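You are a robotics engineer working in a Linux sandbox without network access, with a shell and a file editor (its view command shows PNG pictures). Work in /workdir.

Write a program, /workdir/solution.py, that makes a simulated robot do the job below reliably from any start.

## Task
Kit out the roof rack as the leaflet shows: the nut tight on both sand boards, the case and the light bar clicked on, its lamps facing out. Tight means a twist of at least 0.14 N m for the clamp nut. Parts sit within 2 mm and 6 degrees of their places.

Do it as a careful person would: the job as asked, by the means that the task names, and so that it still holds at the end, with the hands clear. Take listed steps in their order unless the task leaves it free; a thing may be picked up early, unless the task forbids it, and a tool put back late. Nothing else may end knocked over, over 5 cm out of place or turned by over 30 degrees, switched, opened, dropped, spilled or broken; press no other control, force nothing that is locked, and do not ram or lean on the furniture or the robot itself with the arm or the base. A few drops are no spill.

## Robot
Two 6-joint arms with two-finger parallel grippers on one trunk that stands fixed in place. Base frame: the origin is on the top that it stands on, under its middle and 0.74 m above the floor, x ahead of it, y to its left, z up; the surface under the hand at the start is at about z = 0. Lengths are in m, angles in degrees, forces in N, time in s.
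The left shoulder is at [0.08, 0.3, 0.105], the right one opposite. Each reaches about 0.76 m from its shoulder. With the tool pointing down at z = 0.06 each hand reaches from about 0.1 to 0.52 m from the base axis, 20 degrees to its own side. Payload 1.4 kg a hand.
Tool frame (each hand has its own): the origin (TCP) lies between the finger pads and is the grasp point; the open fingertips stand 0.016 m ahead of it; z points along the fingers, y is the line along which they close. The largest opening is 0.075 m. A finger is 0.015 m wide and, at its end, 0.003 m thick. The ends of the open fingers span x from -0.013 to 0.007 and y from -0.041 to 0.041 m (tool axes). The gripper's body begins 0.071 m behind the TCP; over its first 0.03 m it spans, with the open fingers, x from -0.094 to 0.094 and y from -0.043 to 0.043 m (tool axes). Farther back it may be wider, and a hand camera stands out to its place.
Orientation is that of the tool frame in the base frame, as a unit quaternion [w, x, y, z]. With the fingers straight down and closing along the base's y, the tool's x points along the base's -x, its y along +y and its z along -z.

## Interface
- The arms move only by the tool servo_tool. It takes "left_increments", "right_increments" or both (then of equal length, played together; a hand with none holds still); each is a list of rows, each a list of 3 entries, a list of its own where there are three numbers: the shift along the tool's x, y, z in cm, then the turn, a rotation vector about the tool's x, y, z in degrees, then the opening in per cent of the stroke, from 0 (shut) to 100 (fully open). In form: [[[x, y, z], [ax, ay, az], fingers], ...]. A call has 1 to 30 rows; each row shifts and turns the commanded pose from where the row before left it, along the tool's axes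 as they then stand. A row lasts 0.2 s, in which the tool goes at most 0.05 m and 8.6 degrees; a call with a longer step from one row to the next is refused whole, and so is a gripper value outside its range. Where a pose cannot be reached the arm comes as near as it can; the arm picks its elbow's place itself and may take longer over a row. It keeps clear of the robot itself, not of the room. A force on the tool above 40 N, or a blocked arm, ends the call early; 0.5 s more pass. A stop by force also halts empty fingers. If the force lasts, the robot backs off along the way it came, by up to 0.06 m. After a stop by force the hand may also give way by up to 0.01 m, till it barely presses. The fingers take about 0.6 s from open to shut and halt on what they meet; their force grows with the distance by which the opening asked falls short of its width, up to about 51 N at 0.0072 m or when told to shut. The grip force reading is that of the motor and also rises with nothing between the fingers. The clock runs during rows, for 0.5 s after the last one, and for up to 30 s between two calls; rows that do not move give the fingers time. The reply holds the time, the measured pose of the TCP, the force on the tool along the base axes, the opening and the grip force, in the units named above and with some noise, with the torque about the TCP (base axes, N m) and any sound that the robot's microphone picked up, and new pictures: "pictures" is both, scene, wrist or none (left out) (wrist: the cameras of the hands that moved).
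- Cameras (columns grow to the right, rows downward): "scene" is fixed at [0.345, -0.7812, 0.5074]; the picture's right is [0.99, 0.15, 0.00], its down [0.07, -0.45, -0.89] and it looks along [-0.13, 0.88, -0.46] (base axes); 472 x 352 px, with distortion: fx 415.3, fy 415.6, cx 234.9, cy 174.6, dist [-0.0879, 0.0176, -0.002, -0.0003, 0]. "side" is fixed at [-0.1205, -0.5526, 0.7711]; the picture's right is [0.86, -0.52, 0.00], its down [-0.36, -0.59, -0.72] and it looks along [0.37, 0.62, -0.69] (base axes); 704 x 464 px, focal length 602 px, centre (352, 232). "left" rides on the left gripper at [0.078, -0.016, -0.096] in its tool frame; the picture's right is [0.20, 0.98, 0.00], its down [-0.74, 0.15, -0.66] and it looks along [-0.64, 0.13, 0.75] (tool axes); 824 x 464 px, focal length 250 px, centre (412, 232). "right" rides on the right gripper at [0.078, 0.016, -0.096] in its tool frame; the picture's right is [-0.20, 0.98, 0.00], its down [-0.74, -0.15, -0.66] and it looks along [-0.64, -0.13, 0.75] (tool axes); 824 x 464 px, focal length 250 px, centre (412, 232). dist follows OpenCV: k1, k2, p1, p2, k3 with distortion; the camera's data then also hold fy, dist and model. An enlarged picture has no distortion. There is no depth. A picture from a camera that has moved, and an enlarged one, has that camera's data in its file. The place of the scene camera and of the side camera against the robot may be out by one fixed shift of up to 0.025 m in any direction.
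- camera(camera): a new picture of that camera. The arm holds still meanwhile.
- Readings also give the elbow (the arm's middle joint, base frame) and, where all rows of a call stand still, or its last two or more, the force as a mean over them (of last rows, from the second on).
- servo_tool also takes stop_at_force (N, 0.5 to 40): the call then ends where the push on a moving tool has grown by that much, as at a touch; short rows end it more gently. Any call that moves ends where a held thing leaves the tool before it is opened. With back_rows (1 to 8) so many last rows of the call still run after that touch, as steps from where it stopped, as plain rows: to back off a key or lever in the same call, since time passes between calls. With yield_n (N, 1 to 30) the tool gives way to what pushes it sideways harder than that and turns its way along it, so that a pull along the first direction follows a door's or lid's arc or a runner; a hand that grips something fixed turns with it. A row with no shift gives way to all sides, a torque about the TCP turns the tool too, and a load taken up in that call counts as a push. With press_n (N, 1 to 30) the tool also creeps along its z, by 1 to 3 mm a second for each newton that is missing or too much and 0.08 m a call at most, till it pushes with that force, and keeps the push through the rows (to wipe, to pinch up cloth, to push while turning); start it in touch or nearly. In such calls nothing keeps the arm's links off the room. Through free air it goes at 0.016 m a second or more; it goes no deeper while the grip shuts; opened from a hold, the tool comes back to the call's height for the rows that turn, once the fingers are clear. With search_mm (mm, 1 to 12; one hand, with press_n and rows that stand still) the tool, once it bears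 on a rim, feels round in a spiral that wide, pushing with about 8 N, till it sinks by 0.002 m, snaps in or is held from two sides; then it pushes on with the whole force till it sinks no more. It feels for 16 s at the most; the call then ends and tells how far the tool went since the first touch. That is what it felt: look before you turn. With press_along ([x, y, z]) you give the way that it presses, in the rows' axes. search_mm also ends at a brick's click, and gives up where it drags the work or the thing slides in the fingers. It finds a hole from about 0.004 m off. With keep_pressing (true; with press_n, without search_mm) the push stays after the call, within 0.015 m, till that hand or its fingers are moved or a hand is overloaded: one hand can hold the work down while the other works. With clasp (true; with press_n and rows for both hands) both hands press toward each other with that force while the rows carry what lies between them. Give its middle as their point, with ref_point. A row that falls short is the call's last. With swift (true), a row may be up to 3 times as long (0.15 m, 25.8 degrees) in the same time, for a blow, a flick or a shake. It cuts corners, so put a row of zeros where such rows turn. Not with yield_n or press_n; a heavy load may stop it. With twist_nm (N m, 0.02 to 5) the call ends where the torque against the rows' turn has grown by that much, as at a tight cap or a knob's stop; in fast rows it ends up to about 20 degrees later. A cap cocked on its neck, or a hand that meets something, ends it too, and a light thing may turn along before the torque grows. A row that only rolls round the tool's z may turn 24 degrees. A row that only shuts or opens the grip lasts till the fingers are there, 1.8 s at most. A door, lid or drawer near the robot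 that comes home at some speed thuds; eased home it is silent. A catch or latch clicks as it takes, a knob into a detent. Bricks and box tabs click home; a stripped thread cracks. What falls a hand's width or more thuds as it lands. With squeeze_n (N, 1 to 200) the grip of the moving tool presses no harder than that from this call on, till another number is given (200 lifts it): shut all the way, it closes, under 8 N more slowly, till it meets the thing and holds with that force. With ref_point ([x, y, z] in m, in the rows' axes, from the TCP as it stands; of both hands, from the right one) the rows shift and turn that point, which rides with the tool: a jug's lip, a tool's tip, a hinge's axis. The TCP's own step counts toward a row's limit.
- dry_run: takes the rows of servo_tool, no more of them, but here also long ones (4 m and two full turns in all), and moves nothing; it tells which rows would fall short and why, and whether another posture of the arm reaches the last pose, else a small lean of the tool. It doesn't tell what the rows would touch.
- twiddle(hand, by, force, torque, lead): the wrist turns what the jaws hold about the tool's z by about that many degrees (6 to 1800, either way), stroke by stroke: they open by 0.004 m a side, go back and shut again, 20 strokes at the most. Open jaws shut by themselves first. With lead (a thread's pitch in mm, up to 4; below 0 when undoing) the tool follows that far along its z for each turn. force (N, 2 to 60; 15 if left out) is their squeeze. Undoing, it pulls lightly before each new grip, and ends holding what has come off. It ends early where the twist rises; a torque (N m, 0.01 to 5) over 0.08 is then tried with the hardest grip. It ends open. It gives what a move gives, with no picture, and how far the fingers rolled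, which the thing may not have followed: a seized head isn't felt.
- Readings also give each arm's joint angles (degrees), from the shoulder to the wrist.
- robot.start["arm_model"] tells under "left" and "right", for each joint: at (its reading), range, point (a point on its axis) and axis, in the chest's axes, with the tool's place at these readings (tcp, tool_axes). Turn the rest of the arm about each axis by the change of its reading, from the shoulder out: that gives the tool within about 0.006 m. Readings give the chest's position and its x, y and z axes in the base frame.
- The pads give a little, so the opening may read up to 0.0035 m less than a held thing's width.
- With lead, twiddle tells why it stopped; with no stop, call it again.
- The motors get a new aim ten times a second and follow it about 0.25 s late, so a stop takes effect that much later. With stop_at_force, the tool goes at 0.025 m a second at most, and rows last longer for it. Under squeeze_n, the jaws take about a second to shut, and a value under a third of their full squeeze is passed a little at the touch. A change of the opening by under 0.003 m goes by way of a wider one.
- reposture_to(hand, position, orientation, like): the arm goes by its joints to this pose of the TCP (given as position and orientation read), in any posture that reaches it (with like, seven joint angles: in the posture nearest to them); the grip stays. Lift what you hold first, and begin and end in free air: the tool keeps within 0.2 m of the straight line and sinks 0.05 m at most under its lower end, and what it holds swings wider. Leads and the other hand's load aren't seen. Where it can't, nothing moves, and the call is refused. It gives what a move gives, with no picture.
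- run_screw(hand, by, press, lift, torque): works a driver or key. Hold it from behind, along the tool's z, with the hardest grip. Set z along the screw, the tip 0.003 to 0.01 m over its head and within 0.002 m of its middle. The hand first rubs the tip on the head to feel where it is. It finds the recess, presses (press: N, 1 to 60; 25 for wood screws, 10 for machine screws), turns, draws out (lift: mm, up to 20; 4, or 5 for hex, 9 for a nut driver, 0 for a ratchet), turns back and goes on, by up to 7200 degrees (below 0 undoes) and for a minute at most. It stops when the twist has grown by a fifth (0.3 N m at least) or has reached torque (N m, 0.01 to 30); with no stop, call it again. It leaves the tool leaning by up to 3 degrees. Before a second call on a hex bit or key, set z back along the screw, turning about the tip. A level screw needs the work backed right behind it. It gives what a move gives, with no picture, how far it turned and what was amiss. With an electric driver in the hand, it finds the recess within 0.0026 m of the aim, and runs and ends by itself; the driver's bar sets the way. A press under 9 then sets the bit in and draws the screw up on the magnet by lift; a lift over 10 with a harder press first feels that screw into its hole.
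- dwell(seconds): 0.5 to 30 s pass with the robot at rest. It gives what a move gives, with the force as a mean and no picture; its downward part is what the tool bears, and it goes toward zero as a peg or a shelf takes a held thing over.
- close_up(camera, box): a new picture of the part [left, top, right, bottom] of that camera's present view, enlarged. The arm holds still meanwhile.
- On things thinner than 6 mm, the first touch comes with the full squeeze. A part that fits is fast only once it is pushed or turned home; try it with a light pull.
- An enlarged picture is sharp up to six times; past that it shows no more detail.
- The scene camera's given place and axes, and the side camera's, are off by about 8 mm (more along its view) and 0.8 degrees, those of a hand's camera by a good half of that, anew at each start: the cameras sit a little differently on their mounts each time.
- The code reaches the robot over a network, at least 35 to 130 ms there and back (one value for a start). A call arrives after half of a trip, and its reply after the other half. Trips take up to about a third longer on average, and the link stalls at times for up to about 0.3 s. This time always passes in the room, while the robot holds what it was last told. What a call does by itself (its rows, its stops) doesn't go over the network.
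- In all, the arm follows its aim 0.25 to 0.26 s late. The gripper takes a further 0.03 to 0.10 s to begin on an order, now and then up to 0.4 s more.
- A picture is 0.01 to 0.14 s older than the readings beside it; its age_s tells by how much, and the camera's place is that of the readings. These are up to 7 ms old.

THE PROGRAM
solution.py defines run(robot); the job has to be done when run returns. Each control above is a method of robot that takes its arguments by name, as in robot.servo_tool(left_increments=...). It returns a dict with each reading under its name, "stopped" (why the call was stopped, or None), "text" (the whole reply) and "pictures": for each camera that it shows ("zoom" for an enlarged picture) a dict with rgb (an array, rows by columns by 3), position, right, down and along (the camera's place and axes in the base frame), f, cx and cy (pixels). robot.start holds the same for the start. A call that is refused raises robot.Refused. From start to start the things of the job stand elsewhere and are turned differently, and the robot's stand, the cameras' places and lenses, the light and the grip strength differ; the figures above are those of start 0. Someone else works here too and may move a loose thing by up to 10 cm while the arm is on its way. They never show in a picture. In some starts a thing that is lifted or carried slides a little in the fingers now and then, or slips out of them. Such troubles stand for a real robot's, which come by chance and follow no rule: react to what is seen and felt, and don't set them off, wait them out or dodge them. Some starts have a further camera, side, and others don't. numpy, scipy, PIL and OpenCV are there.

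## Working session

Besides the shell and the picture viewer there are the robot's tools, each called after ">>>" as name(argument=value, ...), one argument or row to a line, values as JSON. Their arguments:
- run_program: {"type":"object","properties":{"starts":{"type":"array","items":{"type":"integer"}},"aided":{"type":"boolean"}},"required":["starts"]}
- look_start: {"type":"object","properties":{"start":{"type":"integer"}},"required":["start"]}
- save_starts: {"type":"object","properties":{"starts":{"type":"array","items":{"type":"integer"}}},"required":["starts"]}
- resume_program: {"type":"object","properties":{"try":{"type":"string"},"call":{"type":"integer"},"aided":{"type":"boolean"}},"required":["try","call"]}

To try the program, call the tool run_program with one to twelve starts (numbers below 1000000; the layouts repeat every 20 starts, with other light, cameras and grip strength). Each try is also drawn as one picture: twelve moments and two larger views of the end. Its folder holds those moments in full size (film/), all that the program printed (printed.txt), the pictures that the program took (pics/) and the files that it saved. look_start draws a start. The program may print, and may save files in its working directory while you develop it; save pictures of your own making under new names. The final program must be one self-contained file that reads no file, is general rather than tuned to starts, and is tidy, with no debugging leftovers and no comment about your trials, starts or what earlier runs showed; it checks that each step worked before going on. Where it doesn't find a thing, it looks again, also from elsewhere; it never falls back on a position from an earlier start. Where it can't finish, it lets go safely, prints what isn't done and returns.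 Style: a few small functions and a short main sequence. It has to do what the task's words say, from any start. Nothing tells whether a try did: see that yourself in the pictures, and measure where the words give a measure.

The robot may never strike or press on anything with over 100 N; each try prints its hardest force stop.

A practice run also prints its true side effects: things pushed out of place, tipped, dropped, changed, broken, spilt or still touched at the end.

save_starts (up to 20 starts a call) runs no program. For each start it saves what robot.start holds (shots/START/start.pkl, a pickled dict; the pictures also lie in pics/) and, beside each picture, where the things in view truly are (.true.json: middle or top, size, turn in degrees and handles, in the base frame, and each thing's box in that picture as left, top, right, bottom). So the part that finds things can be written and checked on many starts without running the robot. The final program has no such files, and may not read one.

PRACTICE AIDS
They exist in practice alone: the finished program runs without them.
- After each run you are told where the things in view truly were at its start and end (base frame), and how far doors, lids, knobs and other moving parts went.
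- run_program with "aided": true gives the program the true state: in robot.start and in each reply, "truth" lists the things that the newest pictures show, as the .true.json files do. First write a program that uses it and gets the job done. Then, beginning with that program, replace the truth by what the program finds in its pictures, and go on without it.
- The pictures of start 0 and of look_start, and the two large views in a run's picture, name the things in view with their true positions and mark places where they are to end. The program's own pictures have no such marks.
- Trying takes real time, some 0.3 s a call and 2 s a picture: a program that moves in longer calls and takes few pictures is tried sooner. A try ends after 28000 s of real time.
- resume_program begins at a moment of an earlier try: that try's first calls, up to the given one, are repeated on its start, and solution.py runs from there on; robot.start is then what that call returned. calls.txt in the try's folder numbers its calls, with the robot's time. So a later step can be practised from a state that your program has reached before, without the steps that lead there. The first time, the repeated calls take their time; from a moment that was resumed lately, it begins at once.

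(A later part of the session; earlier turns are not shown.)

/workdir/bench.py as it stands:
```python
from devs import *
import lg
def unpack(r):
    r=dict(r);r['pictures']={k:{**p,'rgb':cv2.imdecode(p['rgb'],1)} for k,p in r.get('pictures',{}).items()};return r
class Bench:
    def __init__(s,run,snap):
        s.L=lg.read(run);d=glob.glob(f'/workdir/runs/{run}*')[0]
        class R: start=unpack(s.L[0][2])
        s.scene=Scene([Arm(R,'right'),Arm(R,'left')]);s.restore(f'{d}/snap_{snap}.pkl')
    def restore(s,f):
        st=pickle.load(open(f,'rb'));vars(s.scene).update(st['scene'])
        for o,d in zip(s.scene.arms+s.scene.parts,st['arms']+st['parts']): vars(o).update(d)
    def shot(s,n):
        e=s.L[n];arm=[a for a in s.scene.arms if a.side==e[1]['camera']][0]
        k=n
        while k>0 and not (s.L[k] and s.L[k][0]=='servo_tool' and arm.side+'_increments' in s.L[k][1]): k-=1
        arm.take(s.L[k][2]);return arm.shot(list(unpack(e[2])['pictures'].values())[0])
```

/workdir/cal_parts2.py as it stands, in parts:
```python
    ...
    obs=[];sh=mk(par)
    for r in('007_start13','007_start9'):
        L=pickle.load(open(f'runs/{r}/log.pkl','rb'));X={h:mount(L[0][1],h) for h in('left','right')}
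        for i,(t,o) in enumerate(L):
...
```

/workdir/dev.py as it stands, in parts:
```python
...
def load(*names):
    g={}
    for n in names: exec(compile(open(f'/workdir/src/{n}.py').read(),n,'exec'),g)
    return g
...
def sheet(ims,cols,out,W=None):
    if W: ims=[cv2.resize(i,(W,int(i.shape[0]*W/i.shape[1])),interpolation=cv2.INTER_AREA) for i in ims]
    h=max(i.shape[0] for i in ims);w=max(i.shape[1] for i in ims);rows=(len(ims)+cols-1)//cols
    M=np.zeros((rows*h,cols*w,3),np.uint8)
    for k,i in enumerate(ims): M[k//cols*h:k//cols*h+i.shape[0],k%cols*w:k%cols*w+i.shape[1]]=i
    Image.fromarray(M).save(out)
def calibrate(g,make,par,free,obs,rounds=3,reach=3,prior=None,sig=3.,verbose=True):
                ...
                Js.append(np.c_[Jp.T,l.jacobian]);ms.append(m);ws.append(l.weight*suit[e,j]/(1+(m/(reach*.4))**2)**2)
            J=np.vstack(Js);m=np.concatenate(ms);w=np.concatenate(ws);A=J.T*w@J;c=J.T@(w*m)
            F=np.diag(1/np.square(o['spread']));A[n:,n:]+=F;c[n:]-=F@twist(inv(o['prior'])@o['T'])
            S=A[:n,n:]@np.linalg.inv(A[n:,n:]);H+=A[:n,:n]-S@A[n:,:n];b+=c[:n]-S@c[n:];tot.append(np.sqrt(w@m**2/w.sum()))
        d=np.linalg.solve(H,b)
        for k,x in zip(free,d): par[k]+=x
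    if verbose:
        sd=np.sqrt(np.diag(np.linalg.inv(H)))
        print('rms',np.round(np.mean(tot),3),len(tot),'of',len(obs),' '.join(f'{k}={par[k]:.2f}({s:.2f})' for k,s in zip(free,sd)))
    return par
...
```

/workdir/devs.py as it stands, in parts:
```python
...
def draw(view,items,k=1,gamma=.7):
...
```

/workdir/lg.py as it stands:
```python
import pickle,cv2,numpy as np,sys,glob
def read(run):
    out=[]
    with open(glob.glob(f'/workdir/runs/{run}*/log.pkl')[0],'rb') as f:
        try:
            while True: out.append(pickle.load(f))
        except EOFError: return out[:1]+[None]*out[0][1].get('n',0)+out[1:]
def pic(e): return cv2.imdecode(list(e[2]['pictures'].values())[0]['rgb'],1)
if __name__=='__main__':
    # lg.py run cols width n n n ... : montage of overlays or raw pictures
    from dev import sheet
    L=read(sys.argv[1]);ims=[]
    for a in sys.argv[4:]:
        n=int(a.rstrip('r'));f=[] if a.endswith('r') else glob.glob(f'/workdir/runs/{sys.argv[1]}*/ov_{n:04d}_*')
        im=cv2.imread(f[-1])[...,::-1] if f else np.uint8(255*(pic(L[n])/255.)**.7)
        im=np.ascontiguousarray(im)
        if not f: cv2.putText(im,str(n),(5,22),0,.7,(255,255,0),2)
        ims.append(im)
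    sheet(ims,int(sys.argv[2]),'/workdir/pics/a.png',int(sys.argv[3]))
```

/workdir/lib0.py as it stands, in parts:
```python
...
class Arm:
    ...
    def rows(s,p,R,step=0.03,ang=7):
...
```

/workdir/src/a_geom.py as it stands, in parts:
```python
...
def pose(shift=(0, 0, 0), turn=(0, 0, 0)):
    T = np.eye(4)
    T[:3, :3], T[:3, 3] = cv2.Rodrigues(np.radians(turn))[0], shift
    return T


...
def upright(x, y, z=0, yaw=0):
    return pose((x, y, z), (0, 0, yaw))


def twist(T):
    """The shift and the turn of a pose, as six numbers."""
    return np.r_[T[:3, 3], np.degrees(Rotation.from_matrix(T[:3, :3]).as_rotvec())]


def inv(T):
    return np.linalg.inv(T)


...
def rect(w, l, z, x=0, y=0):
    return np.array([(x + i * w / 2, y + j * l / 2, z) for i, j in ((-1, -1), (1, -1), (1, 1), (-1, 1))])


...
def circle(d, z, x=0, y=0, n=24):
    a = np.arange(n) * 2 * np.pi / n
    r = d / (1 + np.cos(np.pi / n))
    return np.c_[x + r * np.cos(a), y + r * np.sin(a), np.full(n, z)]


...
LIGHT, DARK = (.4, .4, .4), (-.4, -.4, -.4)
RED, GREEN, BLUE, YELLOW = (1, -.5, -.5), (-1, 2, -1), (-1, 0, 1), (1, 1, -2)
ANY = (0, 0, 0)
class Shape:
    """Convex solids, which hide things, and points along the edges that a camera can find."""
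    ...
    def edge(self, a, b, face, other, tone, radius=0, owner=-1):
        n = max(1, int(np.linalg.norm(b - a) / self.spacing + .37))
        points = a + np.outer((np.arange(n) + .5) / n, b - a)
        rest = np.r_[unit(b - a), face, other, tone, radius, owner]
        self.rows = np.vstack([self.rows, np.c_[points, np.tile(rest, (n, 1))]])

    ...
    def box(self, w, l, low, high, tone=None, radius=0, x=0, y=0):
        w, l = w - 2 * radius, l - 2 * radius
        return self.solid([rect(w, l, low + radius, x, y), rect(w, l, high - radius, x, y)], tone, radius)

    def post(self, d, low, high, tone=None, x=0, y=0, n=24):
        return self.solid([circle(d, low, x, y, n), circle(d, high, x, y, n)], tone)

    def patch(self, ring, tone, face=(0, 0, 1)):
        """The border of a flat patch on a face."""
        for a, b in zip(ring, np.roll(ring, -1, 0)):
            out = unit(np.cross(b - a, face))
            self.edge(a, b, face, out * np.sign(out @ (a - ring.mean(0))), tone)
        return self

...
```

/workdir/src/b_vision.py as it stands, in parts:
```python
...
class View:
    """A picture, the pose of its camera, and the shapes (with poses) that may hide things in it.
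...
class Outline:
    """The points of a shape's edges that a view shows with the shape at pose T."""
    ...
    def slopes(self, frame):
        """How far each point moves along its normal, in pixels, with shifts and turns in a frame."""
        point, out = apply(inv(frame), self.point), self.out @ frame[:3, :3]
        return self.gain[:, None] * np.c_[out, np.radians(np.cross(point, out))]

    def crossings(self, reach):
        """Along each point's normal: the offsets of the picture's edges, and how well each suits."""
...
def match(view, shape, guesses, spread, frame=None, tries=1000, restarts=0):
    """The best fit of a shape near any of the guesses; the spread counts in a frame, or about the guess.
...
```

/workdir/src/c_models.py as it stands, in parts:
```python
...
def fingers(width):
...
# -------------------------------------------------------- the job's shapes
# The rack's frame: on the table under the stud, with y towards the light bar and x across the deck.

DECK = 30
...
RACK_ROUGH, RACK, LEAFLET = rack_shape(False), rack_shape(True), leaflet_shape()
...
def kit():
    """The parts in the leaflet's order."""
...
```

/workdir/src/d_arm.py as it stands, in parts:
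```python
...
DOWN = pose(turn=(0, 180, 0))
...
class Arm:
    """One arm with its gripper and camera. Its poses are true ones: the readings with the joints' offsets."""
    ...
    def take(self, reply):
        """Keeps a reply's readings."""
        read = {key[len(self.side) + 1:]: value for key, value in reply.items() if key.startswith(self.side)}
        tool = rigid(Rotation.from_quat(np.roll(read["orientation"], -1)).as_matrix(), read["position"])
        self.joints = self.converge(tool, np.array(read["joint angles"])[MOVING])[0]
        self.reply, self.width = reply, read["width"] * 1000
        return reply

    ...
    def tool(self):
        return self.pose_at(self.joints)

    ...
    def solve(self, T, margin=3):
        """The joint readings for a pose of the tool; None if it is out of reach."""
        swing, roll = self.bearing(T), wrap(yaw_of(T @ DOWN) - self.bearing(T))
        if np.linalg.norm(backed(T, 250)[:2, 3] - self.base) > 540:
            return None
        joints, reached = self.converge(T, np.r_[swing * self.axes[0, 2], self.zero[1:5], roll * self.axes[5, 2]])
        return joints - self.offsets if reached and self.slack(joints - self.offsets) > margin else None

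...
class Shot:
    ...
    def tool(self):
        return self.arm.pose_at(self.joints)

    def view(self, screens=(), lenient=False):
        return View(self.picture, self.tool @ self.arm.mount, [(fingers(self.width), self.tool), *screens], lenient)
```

View /workdir/pics/a.png

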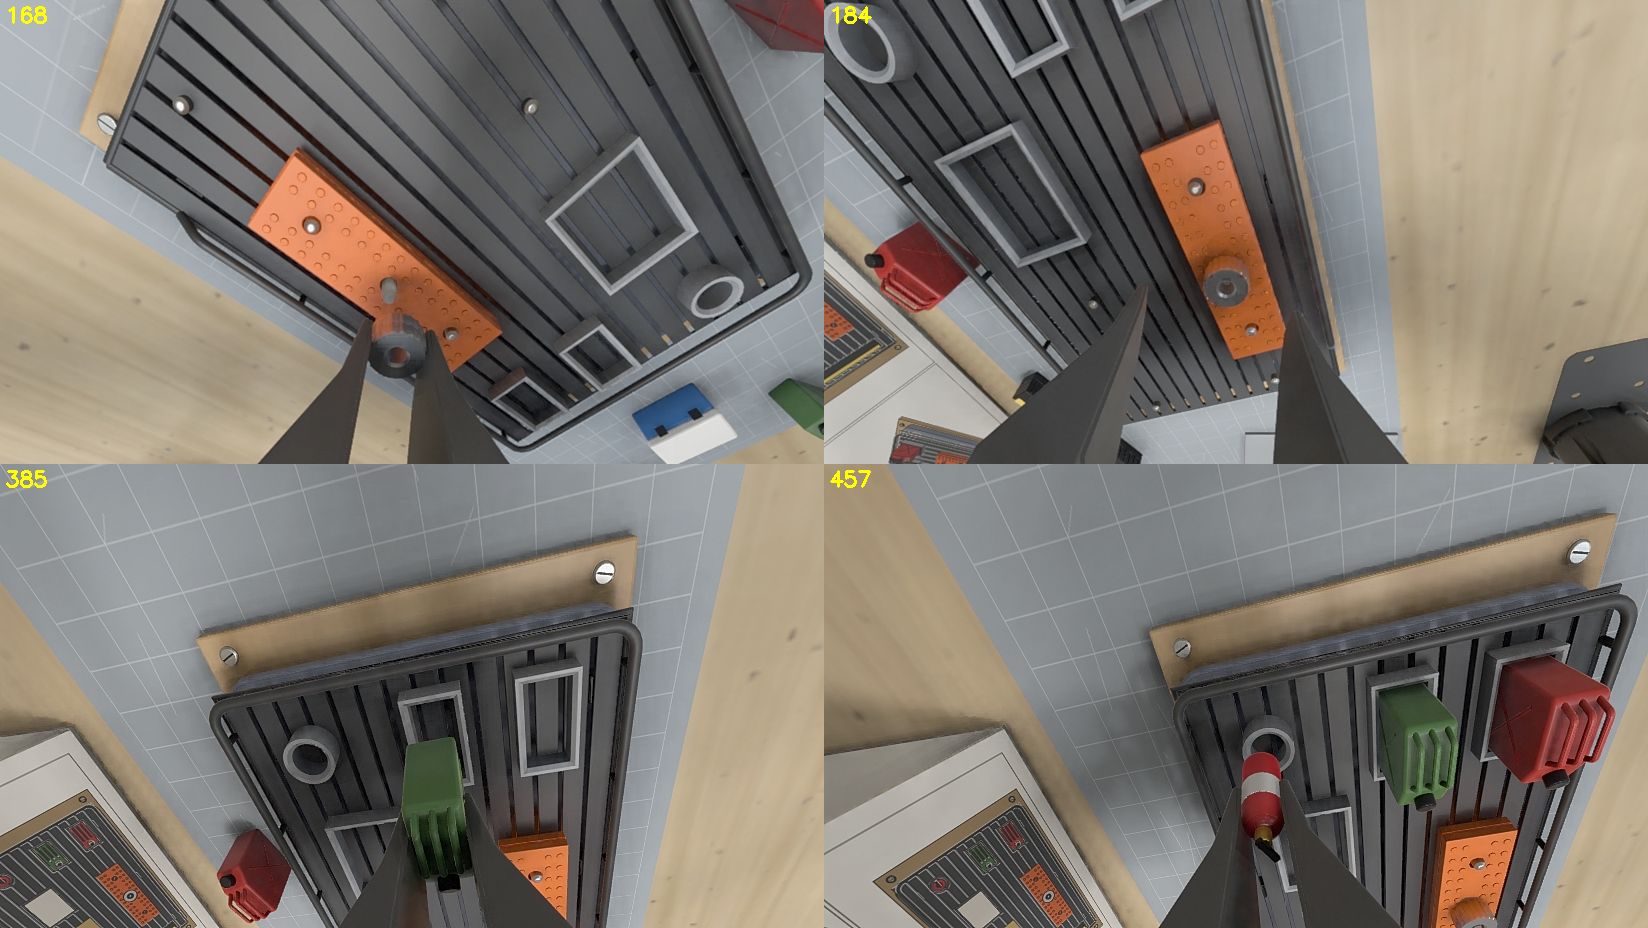

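```bash
cd /workdir && cat >> bench.py <<'EOF'
def calib(make,par,free,obs,reaches=(6,6,4,3,2,2),prior=None,sig=3.):
    """obs: dict(views=[...],T,prior,spread,frame)"""
    par=dict(par);p0=dict(par);n=len(free)
    for reach in reaches:
        sh=make(par);D=[]
        for k in free:
            for e in (1e-4,-1e-4):
                s2=make({**par,k:par[k]+e})
                if s2.rows.shape==sh.rows.shape: break
            D.append((s2.rows-sh.rows)/e)
        D=np.array(D);H=np.eye(n)/sig**2;b=np.array([(p0[k]-par[k]) for k in free])/sig**2;tot=[];back=[];shares=[]
        for k,(v,s) in (prior or {}).items(): i=free.index(k);H[i,i]+=1/s**2;b[i]+=(v-par[k])/s**2
        for o in obs:
            Js=[];ms=[];ws=[];fr=o.get('frame',o['prior'])
            for v in o['views']:
                l=Outline(v,sh,o['T'])
                if not len(l.point): continue
                R=int(round(reach*max(1,v.f/500)));off,suit=l.crossings(R);j=(suit*np.exp(-.5*(off/(R*.6))**2)).argmax(1);e=np.arange(len(j));m=off[e,j]
                Jp=((D[:,l.index,:3]*(l.out@o['T'][:3,:3])[None]).sum(2)+D[:,l.index,15])*l.gain
                Js.append(np.c_[Jp.T,l.slopes(fr)]);ms.append(m);ws.append(l.weight*suit[e,j]/(1+(m/(R*.5))**2)**2);shares.append(l.weight@((np.abs(m)<1.2)&(suit[e,j]>.15))/l.weight.sum())
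            J=np.vstack(Js);m=np.concatenate(ms);w=np.concatenate(ws);A=J.T*w@J;c=J.T@(w*m)
            F=np.diag(1/np.square(o['spread']));A[n:,n:]+=F;c[n:]-=F@twist(inv(fr)@o['T']@inv(o['prior'])@fr)
            I=np.linalg.inv(A[n:,n:]);S=A[:n,n:]@I;H+=A[:n,:n]-S@A[n:,:n];b+=c[:n]-S@c[n:];tot.append(np.sqrt(w@m**2/w.sum()));back.append((o,I,c[n:],A[n:,:n],fr))
        d=np.linalg.solve(H,b)
        for k,x in zip(free,d): par[k]+=x
        for o,I,c,B,fr in back: e=I@(c-B@d);o['T']=fr@pose(e[:3],e[3:])@inv(fr)@o['T']
    sd=np.sqrt(np.diag(np.linalg.inv(H)))
    print('rms',np.round(np.mean(tot),3),'share',np.round(np.mean(shares),3),' '.join(f'{k}={par[k]:.2f}({s:.2f})' for k,s in zip(free,sd)))
    return par
def hits(shape,obs):
    seen=np.zeros(len(shape.rows));good=seen.copy()
    for o in obs:
        for v in o['views']:
            l=Outline(v,shape,o['T'])
            if len(l.point):
                off,suit=l.crossings(2);seen[l.index]+=1;good[l.index]+=((np.abs(off)<1.2)&(suit>.15)).any(1)
    return seen,good
EOF
cat > t20.py <<'EOF'
from bench import *
import re
# gather rack observations
obs=[]
par,O,X=pickle.load(open('rackcal.pkl','rb'));_,Ts=pickle.load(open('rackcal2.pkl','rb'))
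for o,T in zip(O,Ts):
    obs.append(dict(views=[View(p,c,[(fingers(75),o['W'])] if o['W'] is not None else []) for p,c in zip(o['pics'],o['cams'])],T=T,prior=T,spread=np.array([6,6,6,2,2,2])))
print(len(obs))
for run,snap,items in (('018',298,[(168,2,2),(173,2,2),(184,3,None),(297,3,None),(318,3,3),(323,3,3),(328,3,3),(333,3,3),(340,3,'on')]),('018',364,[(385,3,6),(391,3,6),(397,7,None),(426,7,7),(438,8,None),(457,8,8),(472,9,None)]),('010',56,[(72,0,0),(93,0,0),(117,1,None)])):
    B=Bench(run,snap);sc=B.scene
    for n,done,held in items:
        sh=B.shot(n);scr=[(p.shape,sc.rack@p.place) for k,p in enumerate(sc.parts[:done]) if k not in(4,5)]
        if held=='on': scr.append((sc.parts[3].shape,upright(-6,0,6)@sc.rack@sc.parts[3].place))
        elif held is not None:
            p=sc.parts[held];z={0:16.5,2:17.4,3:18,6:36,7:33,8:35}[held];scr.append((p.shape,sh.tool@inv(upright(0,0,z)@DOWN)))
        v=sh.view(scr);fr=upright(*sh.tool[:2,3],30)
        f=match(v,RACK,[sc.rack],(4,4,3,1.2,1.2,1.5),fr,restarts=30);print(n,round(f.share,2),end='; ')
        obs.append(dict(views=[v],T=f.pose,prior=sc.rack,spread=np.array([6,6,6,2,2,2]),frame=fr,n=n))
for o in obs:
    for v in o['views']: v.screens=[(s,T) for s,T in v.screens];v.slopes={}
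import cloudpickle
EOF
sed -i '$d' t20.py; cat >> t20.py <<'EOF'
def make(p):
    s=Shape(2.5)
    for k in 'ABC':
        k2='A' if k=='B' else k;w,l=p[k2+'w'],p[k2+'l'];x,y,z=p[k+'x'],p[k+'y'],p['wz']
        s.patch(rect(w,l,z,x,y),LIGHT).patch(rect(w-2*p['t'],l-2*p['t'],z-p['ch'],x,y),DARK).box(w,l,30,37.5,x=x,y=y)
    s.patch(circle(p['ringd'],p['ringz'],p['ringx'],p['ringy']),LIGHT).patch(circle(p['ringi'],p['ringz']-p['ch'],p['ringx'],p['ringy']),DARK).post(21.5,30,38,x=90,y=-118,n=8)
    for y,top,spot in ((-38,48,2.6),(0,57,4.1),(38,48,2.6)):
        s.patch(rect(23.8,11.9,34,0,y),LIGHT).box(25,13,DECK,33.9,y=y);s.patch(circle(spot,top,0,y,8),LIGHT).post(7,34,top-1,y=y,n=8)
    for i in '1234': s.patch(circle(p['pegd'],p['pegz'],p['x'+i],p['y'+i],8),LIGHT)
    for x in(p['sx0'],p['sx1']):
        for y in(p['sy0'],p['sy1']): s.patch(circle(p['sd'],p['sz'],x,y,12),ANY)
    s.spacing=8
    for k in range(-6,7):
        for sg in(1,-1):
            x=p['sl']+k*p['pitch']+sg*p['gap']/2;s.edge(np.array([x,-135,p['dz']]),np.array([x,95,p['dz']]),(0,0,1),(sg,0,0),DARK)
    s.spacing=4
    s.box(p['dx1']-p['dx0'],p['dy1']-p['dy0'],p['dlow'],p['dtop'],DARK,x=(p['dx1']+p['dx0'])/2,y=(p['dy1']+p['dy0'])/2)
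    s.box(p['px1']-p['px0'],p['py1']-p['py0'],p['plow'],p['ptop'],YELLOW,x=(p['px1']+p['px0'])/2,y=(p['py1']+p['py0'])/2)
    s.box(150,240,8,26,x=42,y=-20).box(162,5,38,43,x=42,y=-143.5)
    return s.box(5,215,38,43,x=-36.5,y=-38).box(5,215,38,43,x=120.5,y=-38)
par=dict(Aw=24.2,Al=42.2,Ax=-8,Ay=-114,Bx=36,By=-114,Cw=39.2,Cl=51.2,Cx=78,Cy=-56,wz=39.6,t=3.1,ch=1.6,ringd=21.4,ringi=14.6,ringz=42,ringx=89.7,ringy=-118,pegd=3.2,pegz=34,x1=78,y1=3,x2=78,y2=47,x3=84,y3=91.7,x4=0,y4=91.7,
 sx0=-37,sx1=121,sy0=-155,sy1=115,sd=7,sz=8,sl=42,pitch=11.38,gap=2.44,dz=29.4,dx0=-39,dx1=123,dy0=-145.8,dy1=106.8,dlow=23.8,dtop=29.3,px0=-45.8,px1=130.4,py0=-164.5,py1=124,plow=1,ptop=7.2)
par=calib(make,par,list(par),obs,reaches=(8,8,6,6,4,3,2,2))
pickle.dump((par,[o['T'] for o in obs]),open('rackcal3.pkl','wb'))
sh=make(par);seen,good=hits(sh,obs)
im=np.full((800,1300,3),255,np.uint8)
for r,s,gd in zip(sh.rows,seen,good):
    if s>1: q=gd/s;cv2.circle(im,(int(700+r[1]*3.8+r[2]*.0),int(230+r[0]*3.8-(r[2]-30)*.4)),3,(int(255*(1-q)),int(200*q),0),-1)
Image.fromarray(im).save('pics/b.png')
sheet([draw(o['views'][0],[(sh,o['T'])]) for o in obs if o.get('n') in(168,328,340,457)],2,'pics/a.png')
EOF
python3 t20.py
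```

```text
19
168 0.87; 173 0.85; 184 0.94; 297 0.94; 318 0.86; 323 0.84; 328 0.84; 333 0.84; 340 0.78; 385 0.96; 391 0.96; 397 0.89; 426 0.8; 438 0.89; 457 0.86; 472 0.85; 72 0.91; 93 0.91; 117 0.89; rms 0.367 share 0.907 Aw=24.16(0.02) Al=42.15(0.04) Ax=-8.04(0.03) Ay=-113.98(0.06) Bx=35.98(0.03) By=-114.03(0.06) Cw=39.22(0.03) Cl=51.19(0.04) Cx=78.01(0.05) Cy=-56.04(0.03) wz=39.32(0.06) t=3.09(0.01) ch=1.64(0.02) ringd=21.44(0.05) ringi=14.69(0.06) ringz=41.18(0.08) ringx=90.06(0.07) ringy=-118.12(0.06) pegd=3.21(0.07) pegz=33.50(0.10) x1=77.62(0.10) y1=3.17(0.08) x2=77.60(0.11) y2=47.30(0.10) x3=84.33(0.15) y3=91.73(0.13) x4=-0.26(0.10) y4=91.72(0.11) sx0=-37.00(3.00) sx1=121.00(3.00) sy0=-155.00(3.00) sy1=115.00(3.00) sd=7.00(3.00) sz=8.00(3.00) sl=42.00(0.03) pitch=11.39(0.01) gap=2.43(0.01) dz=29.12(0.06) dx0=-39.89(0.03) dx1=123.74(0.10) dy0=-146.31(0.09) dy1=107.73(0.08) dlow=25.52(0.19) dtop=28.20(0.09) px0=-45.78(0.04) px1=128.55(0.16) py0=-163.96(0.10) py1=123.56(0.10) plow=0.72(0.20) ptop=9.39(0.14)
```

View /workdir/pics/a.png

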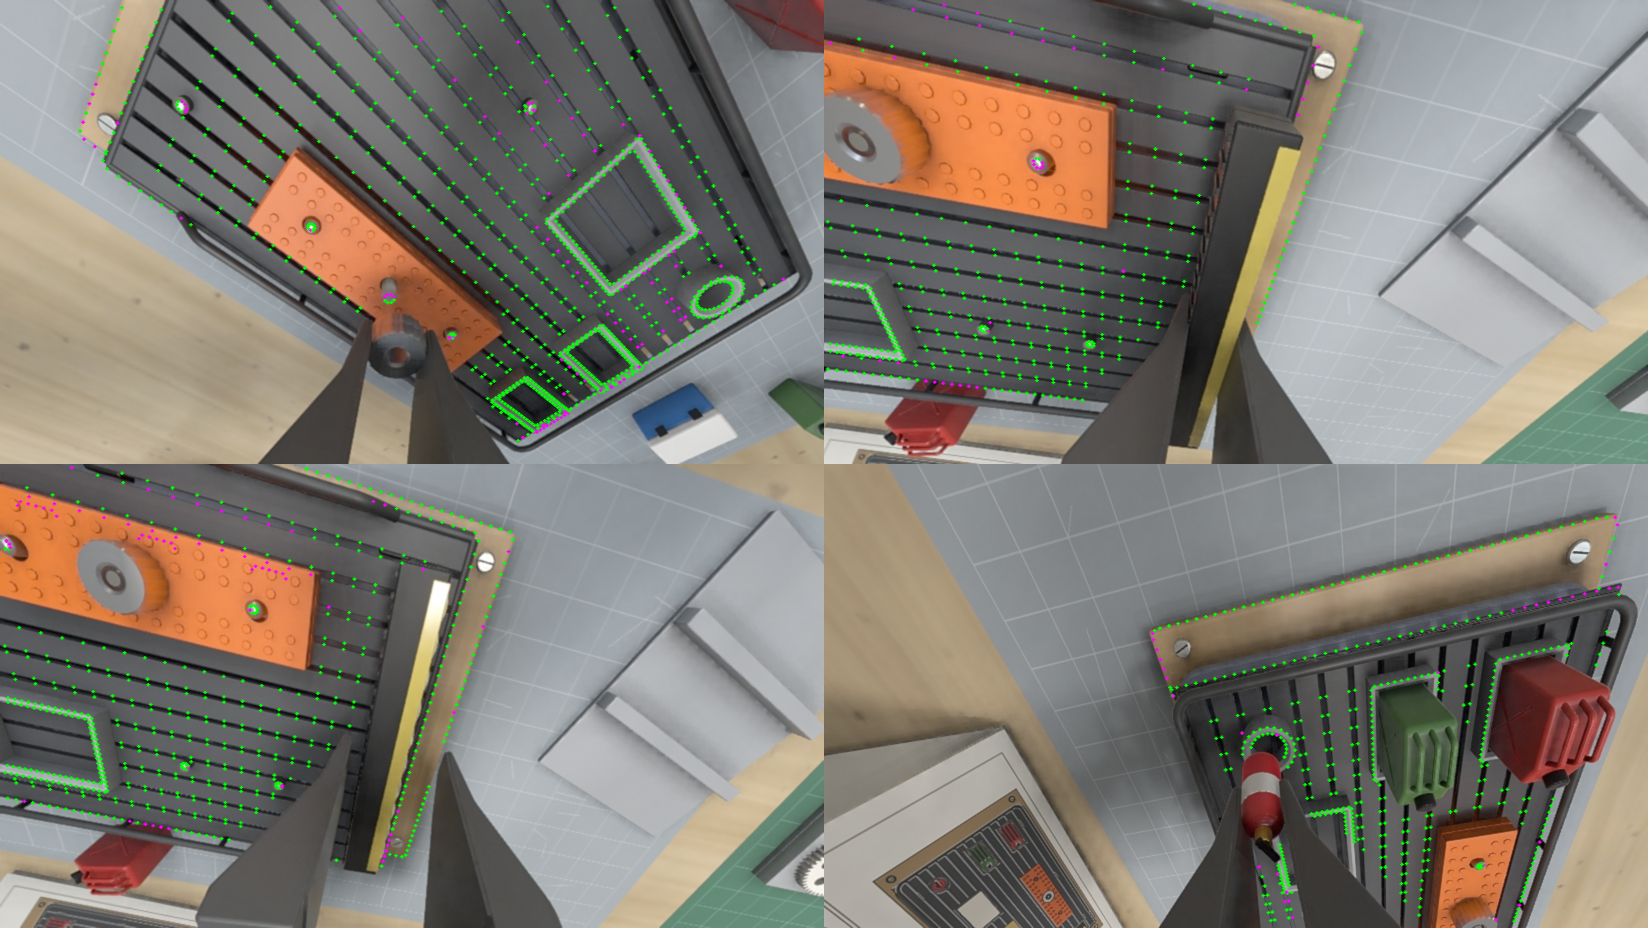

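View /workdir/pics/b.png

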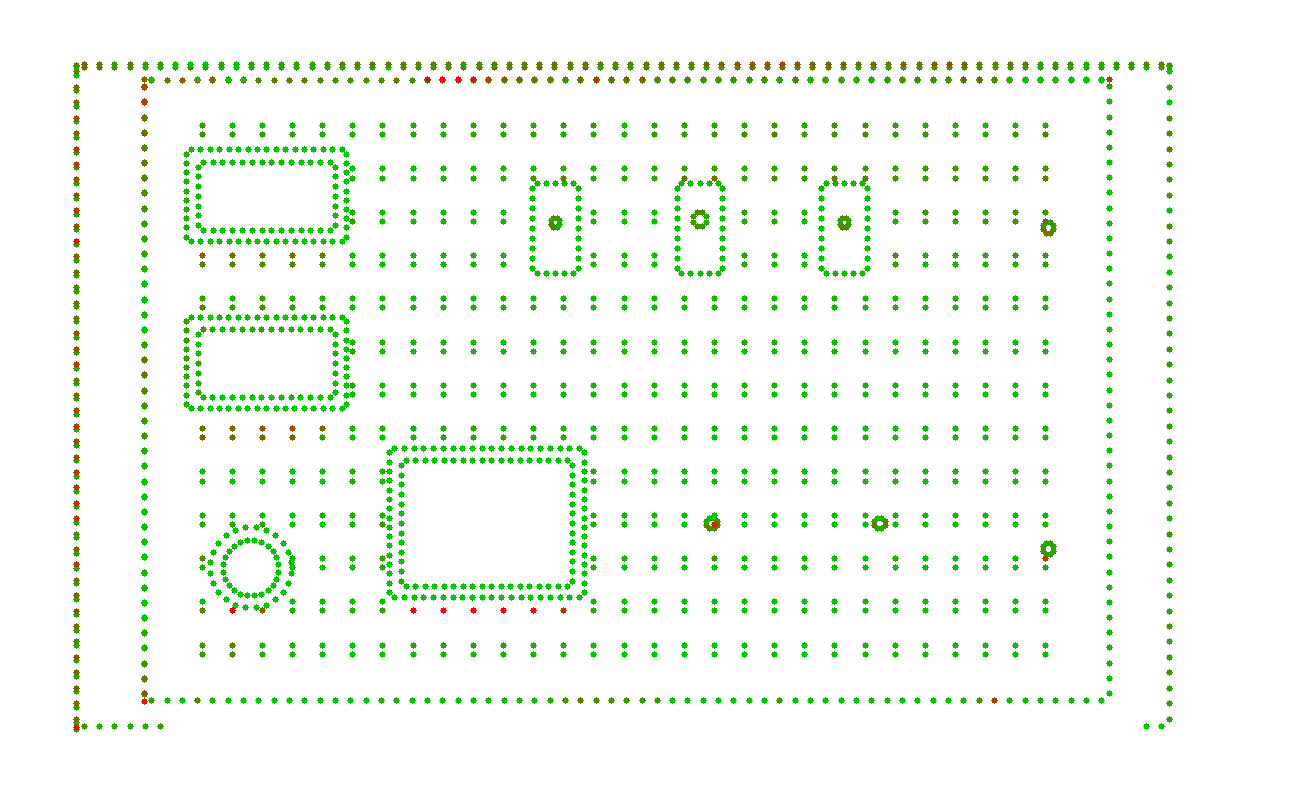

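```bash
cd /workdir && python3 - <<'EOF'
s=open('t20.py').read()
s=s.replace("s.patch(circle(p['sd'],p['sz'],x,y,12),ANY)","s.patch(circle(p['sd'],p['sz'],x,y,12),BLUE)")
s=s.replace("sx0=-37,sx1=121,sy0=-155,sy1=115,sd=7,sz=8,","sx0=-38,sx1=122,sy0=-156,sy1=116,sd=7,sz=9,").replace("py1=124,plow=1,ptop=7.2","py1=124,plow=0,ptop=8").replace("px0=-45.8,px1=130.4,py0=-164.5","px0=-46,px1=130,py0=-164")
s=s.replace("calib(make,par,list(par),obs","calib(make,par,[k for k in par if k not in('ptop','plow')],obs")
open('t20.py','w').write(s)
EOF
python3 t20.py | tail -1 | sed 's/.*rms/rms/'
cat > t21.py <<'EOF'
from bench import *
def make(p):
    s=Shape(3).box(127,14,0,20)
    s.patch(rect(p['l'],p['w'],p['h'],0,p['y']),ANY)
    s.rows=s.rows[s.rows[:,1]<p['y']+p['w']/2-.2]
    return s.patch(rect(p['sl'],p['sw'],p['sz'],0,p['sy']),YELLOW)
def make(p):
    s=Shape(3).box(127,13,0,19.9)
    top=rect(p['l'],p['w'],p['h'],0,p['y']);st=rect(p['sl'],p['sw'],p['sz'],0,p['sy'])
    s.edge(top[0],top[1],(0,0,1),(0,-1,0),DARK);s.edge(st[0],st[1],(0,0,1),(0,-1,0),YELLOW);s.edge(st[2],st[3],(0,0,1),(0,1,0),YELLOW)
    s.spacing=.5
    s.edge(st[1],st[2],(0,0,1),(1,0,0),YELLOW);s.edge(st[3],st[0],(0,0,1),(-1,0,0),YELLOW)
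    s.spacing=1.5
    s.edge(top[1],top[2],(0,0,1),(1,0,0),DARK);s.edge(top[3],top[0],(0,0,1),(-1,0,0),DARK)
    return s
par=dict(l=128,w=14.5,h=20.3,y=0.3,sl=122.8,sw=5.3,sz=20.9,sy=5.7)
obs=[];bar=kit()[3]
for r in('007_start13','007_start9'):
    L=pickle.load(open(f'runs/{r}/log.pkl','rb'))
    class R: start=L[0][1]
    A={h:Arm(R,h) for h in('left','right')}
    for i,(t,o) in enumerate(L):
        if not isinstance(t,tuple) or t[0]!='light bar': continue
        h=t[1];A[h].take(L[i-1][1]);v=A[h].shot(o['pictures']['zoom']).view();c=np.array(t[2]['centre'])*1000
        T0=upright(c[0],c[1],0,t[2]['yaw']+90);f=match(v,bar.shape,[T0],(8,8,3,.8,.8,1.5),restarts=60);print(round(f.share,2),end=' ')
        obs.append(dict(views=[v],T=f.pose,prior=T0,spread=np.array([8,8,3,1.5,1.5,2])))
B=Bench('018',298)
for n in(301,303,307,311):
    v=B.shot(n).view();T0=upright(452,157,0,-79.5);f=match(v,bar.shape,[T0],(6,6,3,1,1,2),restarts=60);print(round(f.share,2),end=' ');obs.append(dict(views=[v],T=f.pose,prior=T0,spread=np.array([8,8,3,1.5,1.5,2])))
for n in(315,317,322,327,332):
    sh=B.shot(n);T0=sh.tool@inv(upright(1.5,0,18)@DOWN);obs.append(dict(views=[sh.view()],T=T0,prior=T0,spread=np.array([3,1,3,.5,3,.5])))
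par=calib(make,par,[k for k in par if k not in('sz','sy')],obs,reaches=(6,4,4,3,2,2,1.5),prior={'l':(128,.1)},sig=1)
for o in obs: print(twist(inv(o['prior'])@o['T']))
sheet([draw(o['views'][0],[(make(par),o['T'])])[:,212:612] for o in obs[::2]],4,'pics/a.png')
EOF
python3 t21.py
```

```text
rms 0.366 share 0.909 Aw=24.21(0.02) Al=42.23(0.04) Ax=-8.00(0.02) Ay=-114.15(0.05) Bx=36.10(0.03) By=-114.19(0.05) Cw=39.30(0.03) Cl=51.29(0.04) Cx=78.21(0.05) Cy=-56.08(0.03) wz=39.05(0.05) t=3.10(0.01) ch=1.64(0.02) ringd=21.48(0.05) ringi=14.72(0.06) ringz=40.90(0.07) ringx=90.32(0.06) ringy=-118.28(0.06) pegd=3.23(0.07) pegz=33.24(0.10) x1=77.81(0.10) y1=3.23(0.08) x2=77.80(0.11) y2=47.44(0.10) x3=84.65(0.15) y3=91.95(0.13) x4=-0.14(0.10) y4=91.83(0.10) sx0=-34.31(0.07) sx1=118.21(0.16) sy0=-156.49(0.10) sy1=116.43(0.13) sd=6.84(0.09) sz=9.97(0.17) sl=42.14(0.03) pitch=11.41(0.01) gap=2.43(0.01) dz=28.84(0.05) dx0=-39.89(0.03) dx1=124.10(0.09) dy0=-146.59(0.09) dy1=107.97(0.07) dlow=25.29(0.19) dtop=27.86(0.08) px0=-45.80(0.03) px1=129.63(0.12) py0=-164.35(0.08) py1=124.42(0.06)
0.85 1.0 1.0 0.77 0.98 0.94 0.8 1.0 0.98 0.98 0.93 0.94 rms 0.2 share 0.902 l=128.02(0.10) w=14.82(0.89) h=20.15(0.08) y=-0.34(0.45) sl=122.22(0.11) sw=5.25(0.03)
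[-0.9 -0.6  1.9 -0.3  0.8 -1.9]
[-3.9  3.  -0.5 -0.5 -0.2 -2.6]
[-3.3 -0.2  0.5  0.6  0.8 -1.9]
[-2.8 -2.2  0.1 -0.2 -0.3 -1.4]
[ 2.9  3.3  0.2 -0.1 -0.2  0.2]
[ 3.3  1.4  0.9 -0.1 -0.8  0.5]
[ 4.4  0.3  1.5 -0.4 -1.1  0.7]
[ 5.3  1.7 -0.5  0.7 -0.4  1.1]
[-4.  -0.   0.9  0.2 -0.1 -0.3]
[-0.2 -0.4  1.   0.2  0.3 -0.5]
[-1.   0.9  0.4  0.1  0.7 -0. ]
[-2.4  0.5  0.7 -0.   0.3 -0.1]
[-0.9 -0.2  1.5 -0.   0.3 -0.4]
[-1.  -0.1  1.5 -0.   0.3 -0.3]
[-1.  -0.2  1.6 -0.   0.3 -0.3]
[-0.9 -0.2  1.5 -0.   0.3 -0.2]
[-1.  -0.2  1.5 -0.   0.3 -0.2]
```

View /workdir/pics/a.png

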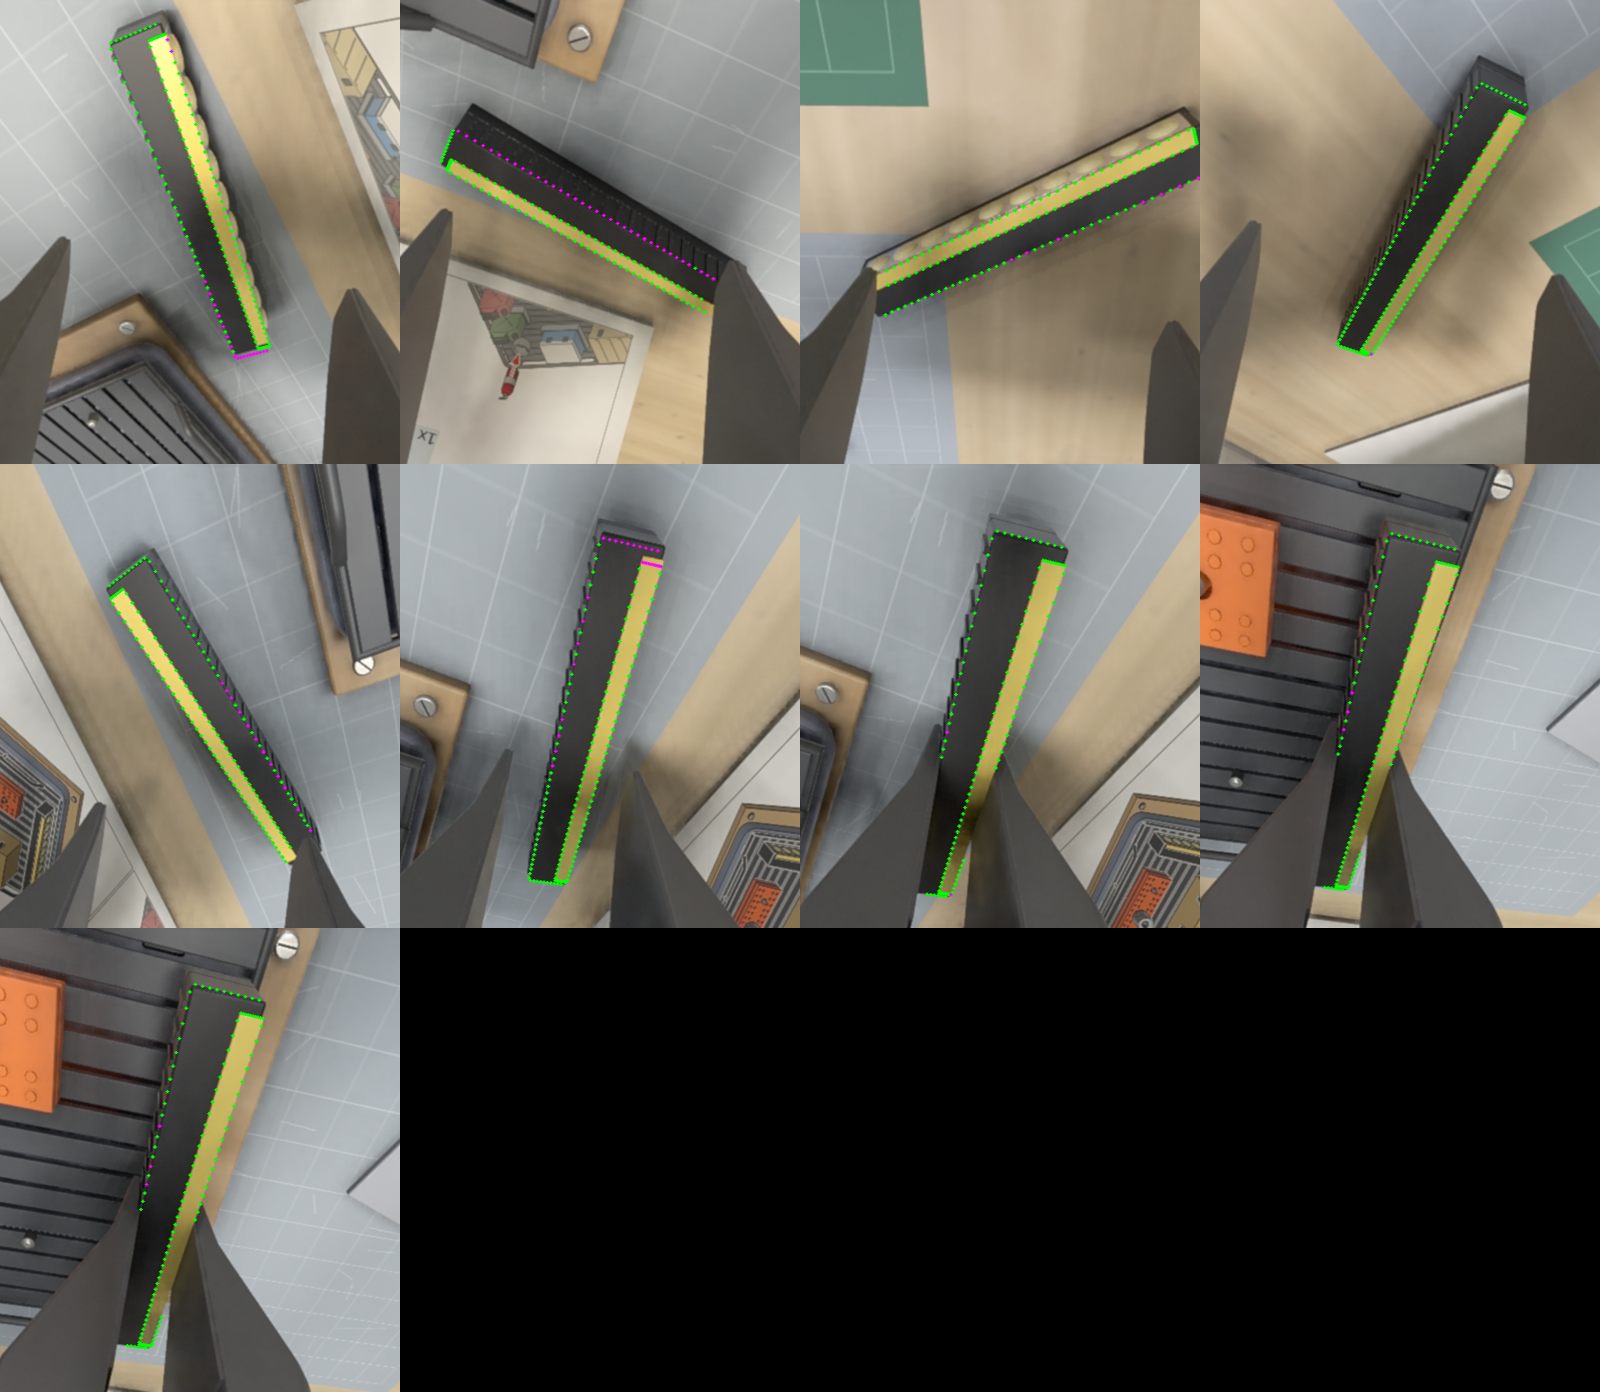

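```bash
cd /workdir && grep -E '^\[(30[3-9]|31[0-5]|33[3-9])\|' runs/018*/log.txt | sed 's/  */ /g' | cut -c1-150; python3 - <<'EOF'
import lg,numpy as np
L=lg.read('018')
for n in range(309,340):
    e=L[n]
    if e[0]=='servo_tool':
        r=e[2];k=[k for k in e[1] if 'incr' in k][0];h=k.split('_')[0]
        print(n,len(e[1][k]),np.round(np.sum([x[0] for x in e[1][k]],0)*10,1),r[h+'_position'],r[h+'_wrist_force'],r[h+'_width'],r[h+'_grasp_force'],r[h+'_joint angles'])
print(L[336][2]['text'])
EOF
```

```text
[303|443s] measure share 0.98 n 155 [451.3 157.1 1.1 0.2 0.7 -80. ] True
[303|443s] off [ 5.7 -0.9 -6.1 -0.2 0. -0.3]
[304|445s] move 1.5 miss [ 0. -2.4 3.1]
[305|447s] move 1.5 miss [ 0.7 0.6 -2.2]
[306|450s] move 1.5 miss [ 0.8 0.2 -0.1]
[307|452s] measure share 0.92 n 144 [452.8 156.6 -0.4 0.2 1.7 -79.5] True
[307|452s] off [ 0.7 -2.2 -1.5 -0. -0. 0.6]
[308|455s] move 1.5 miss [1.9 0.3 2.4]
[309|457s] move 1.5 miss [ 0.1 -1.3 2.4]
[310|459s] move 1.5 miss [-0. 0.2 0. ]
[311|461s] measure share 0.91 n 145 [452.5 156.9 -1. -0. 1.6 -79.5] True
[311|461s] off [-0.1 -1. -1.1 0.2 -0.1 -0.5]
[312|463s] move 2 miss [0.6 0. 0. ]
[314|469s] move 3 miss [ -3.7 1.9 -10.4]
[315|471s] load share 0.93 n 90 tool in part [ 1.6 -0.1 17.6 0.6 0.5 0.6] w 15.3
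[315|471s] = pick 
[333|530s] rack share 0.76 n 309 [-5.3 4.1 1. -0.5 1.4 -0.7]
[333|530s] off [ 0.5 -0.1 0.3 1.9 -5.5 -1. ]
[334|534s] move 1.5 miss [1.3 0.4 0.5]
[335|538s] move 1.5 miss [ 0.5 -0.1 1.2]
[336|544s] CALL servo_tool {'press_n': 20} t 675.4 [([0.331, 0.1262, 0.0486], [2.3, -0.6, 18.9], 0.04, 27.9)] | stopped: None | 
[336|544s] off [ 0.2 -1.8 1. -1.5 -0.2 0.3]
[336|544s] off [ 0.2 -1.8 1. -1.5 -0.2 0.3]
[336|544s] off [ 0.2 -1.8 1. -1.5 -0.2 0.3]
[336|544s] = seat 
[338|548s] move 3 miss [ -0.5 0.6 -23.4]
[339|549s] move 3 miss [-0.9 1.8 -9.1]
309 7 [-0.1 -2.   2.4] [0.4573, 0.1514, 0.0457] [0.1, -0.3, 1.4] 0.0376 0.0 [25.7, 41.2, 0.0, 66.8, 71.1, 91.5, -51.8]
310 7 [ 0.8 -0.   1.5] [0.4572, 0.153, 0.0433] [-2.0, 0.2, 1.6] 0.0376 0.0 [25.5, 41.3, 0.0, 67.0, 70.9, 91.3, -51.8]
312 4 [-0.3 -0.5 22.4] [0.4576, 0.153, 0.0214] [2.5, -1.5, 1.7] 0.0376 0.1 [25.5, 42.1, 0.0, 70.7, 66.4, 91.3, -51.8]
313 3 [0. 0. 0.] [0.4576, 0.1536, 0.0178] [-3.5, 1.1, 1.4] 0.0153 51.0 [25.5, 42.1, 0.0, 71.5, 65.6, 91.4, -52.1]
314 3 [  0.4   0.7 -29.4] [0.4539, 0.1556, 0.0367] [-2.6, 0.4, -2.0] 0.0153 51.6 [25.5, 42.1, 0.0, 67.5, 71.2, 91.4, -52.1]
316 20 [  59.6 -106.2  -34.5] [0.3419, 0.1248, 0.0699] [1.8, -0.7, 0.9] 0.0153 51.6 [28.8, 21.4, 0.0, 91.3, 66.3, 91.4, 30.0]
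319 5 [ 9.9 -3.2 15.3] [0.3317, 0.1195, 0.0576] [-3.2, 0.4, -0.5] 0.0153 50.5 [30.7, 21.0, 0.0, 94.8, 63.8, 92.5, 32.5]
320 5 [-0.4  2.1  3.2] [0.3339, 0.1211, 0.0574] [-0.3, 0.5, 1.6] 0.0153 50.8 [30.3, 21.3, 0.0, 94.5, 63.9, 92.4, 32.1]
321 5 [1.2 0.4 1.7] [0.3326, 0.1215, 0.056] [1.2, -0.3, 2.0] 0.0153 51.4 [30.3, 21.3, 0.0, 94.8, 63.8, 92.2, 32.1]
324 5 [-0.8  4.8 -1.4] [0.3321, 0.1263, 0.0522] [1.8, -2.0, 1.0] 0.0153 51.1 [29.4, 20.9, 0.0, 96.3, 62.6, 91.5, 29.9]
325 6 [-1.   0.2 -4.9] [0.3338, 0.1269, 0.0582] [-0.2, -0.9, 1.3] 0.0153 51.7 [29.1, 20.4, 0.0, 95.4, 63.5, 91.3, 29.7]
326 5 [ 0.6 -0.3  0.6] [0.3336, 0.1265, 0.0578] [1.3, -1.1, 1.2] 0.0153 50.8 [29.3, 20.4, 0.0, 95.6, 63.3, 91.4, 29.6]
329 6 [2.8 0.6 1.2] [0.3304, 0.1279, 0.0584] [-3.4, 0.5, 0.8] 0.0153 50.8 [28.5, 21.0, 0.0, 95.0, 64.7, 89.7, 29.5]
330 5 [ 0.4 -1.   1.7] [0.3296, 0.1262, 0.0575] [-0.9, -0.8, 1.4] 0.0153 50.9 [28.6, 21.9, 0.0, 94.2, 65.5, 89.5, 29.7]
331 5 [-0.1  0.4  0.5] [0.3303, 0.1266, 0.0562] [1.1, -1.4, 0.9] 0.0153 51.2 [28.5, 21.8, 0.0, 94.5, 65.1, 89.4, 29.5]
334 8 [-1.7  1.1  0.7] [0.3323, 0.128, 0.0561] [-0.3, -1.2, 3.5] 0.0153 51.2 [26.4, 25.8, 0.0, 90.1, 69.5, 85.7, 27.7]
335 5 [ 1.3 -0.4  0.7] [0.3315, 0.1275, 0.0567] [0.1, -1.9, 3.7] 0.0153 51.6 [26.5, 26.1, 0.0, 89.6, 70.1, 85.6, 28.0]
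336 12 [0. 0. 0.] [0.331, 0.1262, 0.0486] [2.3, -0.6, 18.9] 0.0153 50.7 [26.1, 25.7, 0.0, 92.1, 67.2, 84.4, 27.9]
337 3 [0. 0. 0.] [0.3303, 0.1284, 0.0422] [1.0, 2.3, 13.3] 0.0372 0.1 [25.6, 25.9, 0.0, 93.4, 66.0, 84.0, 27.8]
338 3 [  4.6  -1.5 -33.1] [0.3297, 0.1291, 0.052] [-5.5, 2.9, -0.8] 0.0374 0.0 [25.5, 26.1, 0.0, 91.1, 69.0, 84.0, 27.7]
339 2 [  3.   -1.6 -23.4] [0.3292, 0.1303, 0.0663] [-1.1, 1.4, -2.1] 0.0374 0.0 [25.7, 26.2, 0.0, 87.8, 73.2, 84.6, 27.7]
time: 675.4
left_position: [0.331, 0.1262, 0.0486]
left_orientation: [-0.061, -0.018, 0.998, -0.024]
left_wrist_force: [2.3, -0.6, 18.9]
left_mean force: [1.97, -1.07, 14.94]
left_torque: [0.08, -0.51, 0.04]
left_width: 0.0153
left_grasp_force: 50.7
left_joint angles: [26.1, 25.7, 0.0, 92.1, 67.2, 84.4, 27.9]
left_elbow: [0.1809, 0.2403, 0.3431]
right_position: [0.1931, -0.4654, 0.2014]
right_orientation: [0.14, 0.393, 0.907, -0.062]
right_wrist_force: [-1.1, -0.5, -0.3]
right_mean force: [-0.03, 0.15, -0.1]
right_torque: [0.01, -0.03, -0.04]
right_width: 0.0749
right_grasp_force: 0.1
right_joint angles: [-51.3, -16.6, 0.0, 100.5, 78.6, 88.8, -4.2]
right_elbow: [0.0287, -0.2556, 0.3584]
left joints allow a turn about the tool's z of: [150.0, -90.0]
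chest position: [0.0, -0.0, 0.1051]
chest axes: [[1.0, 0.0, 0.0002], [0.0, 1.0, 0.0001], [-0.0002, -0.0001, 1.0]]
```

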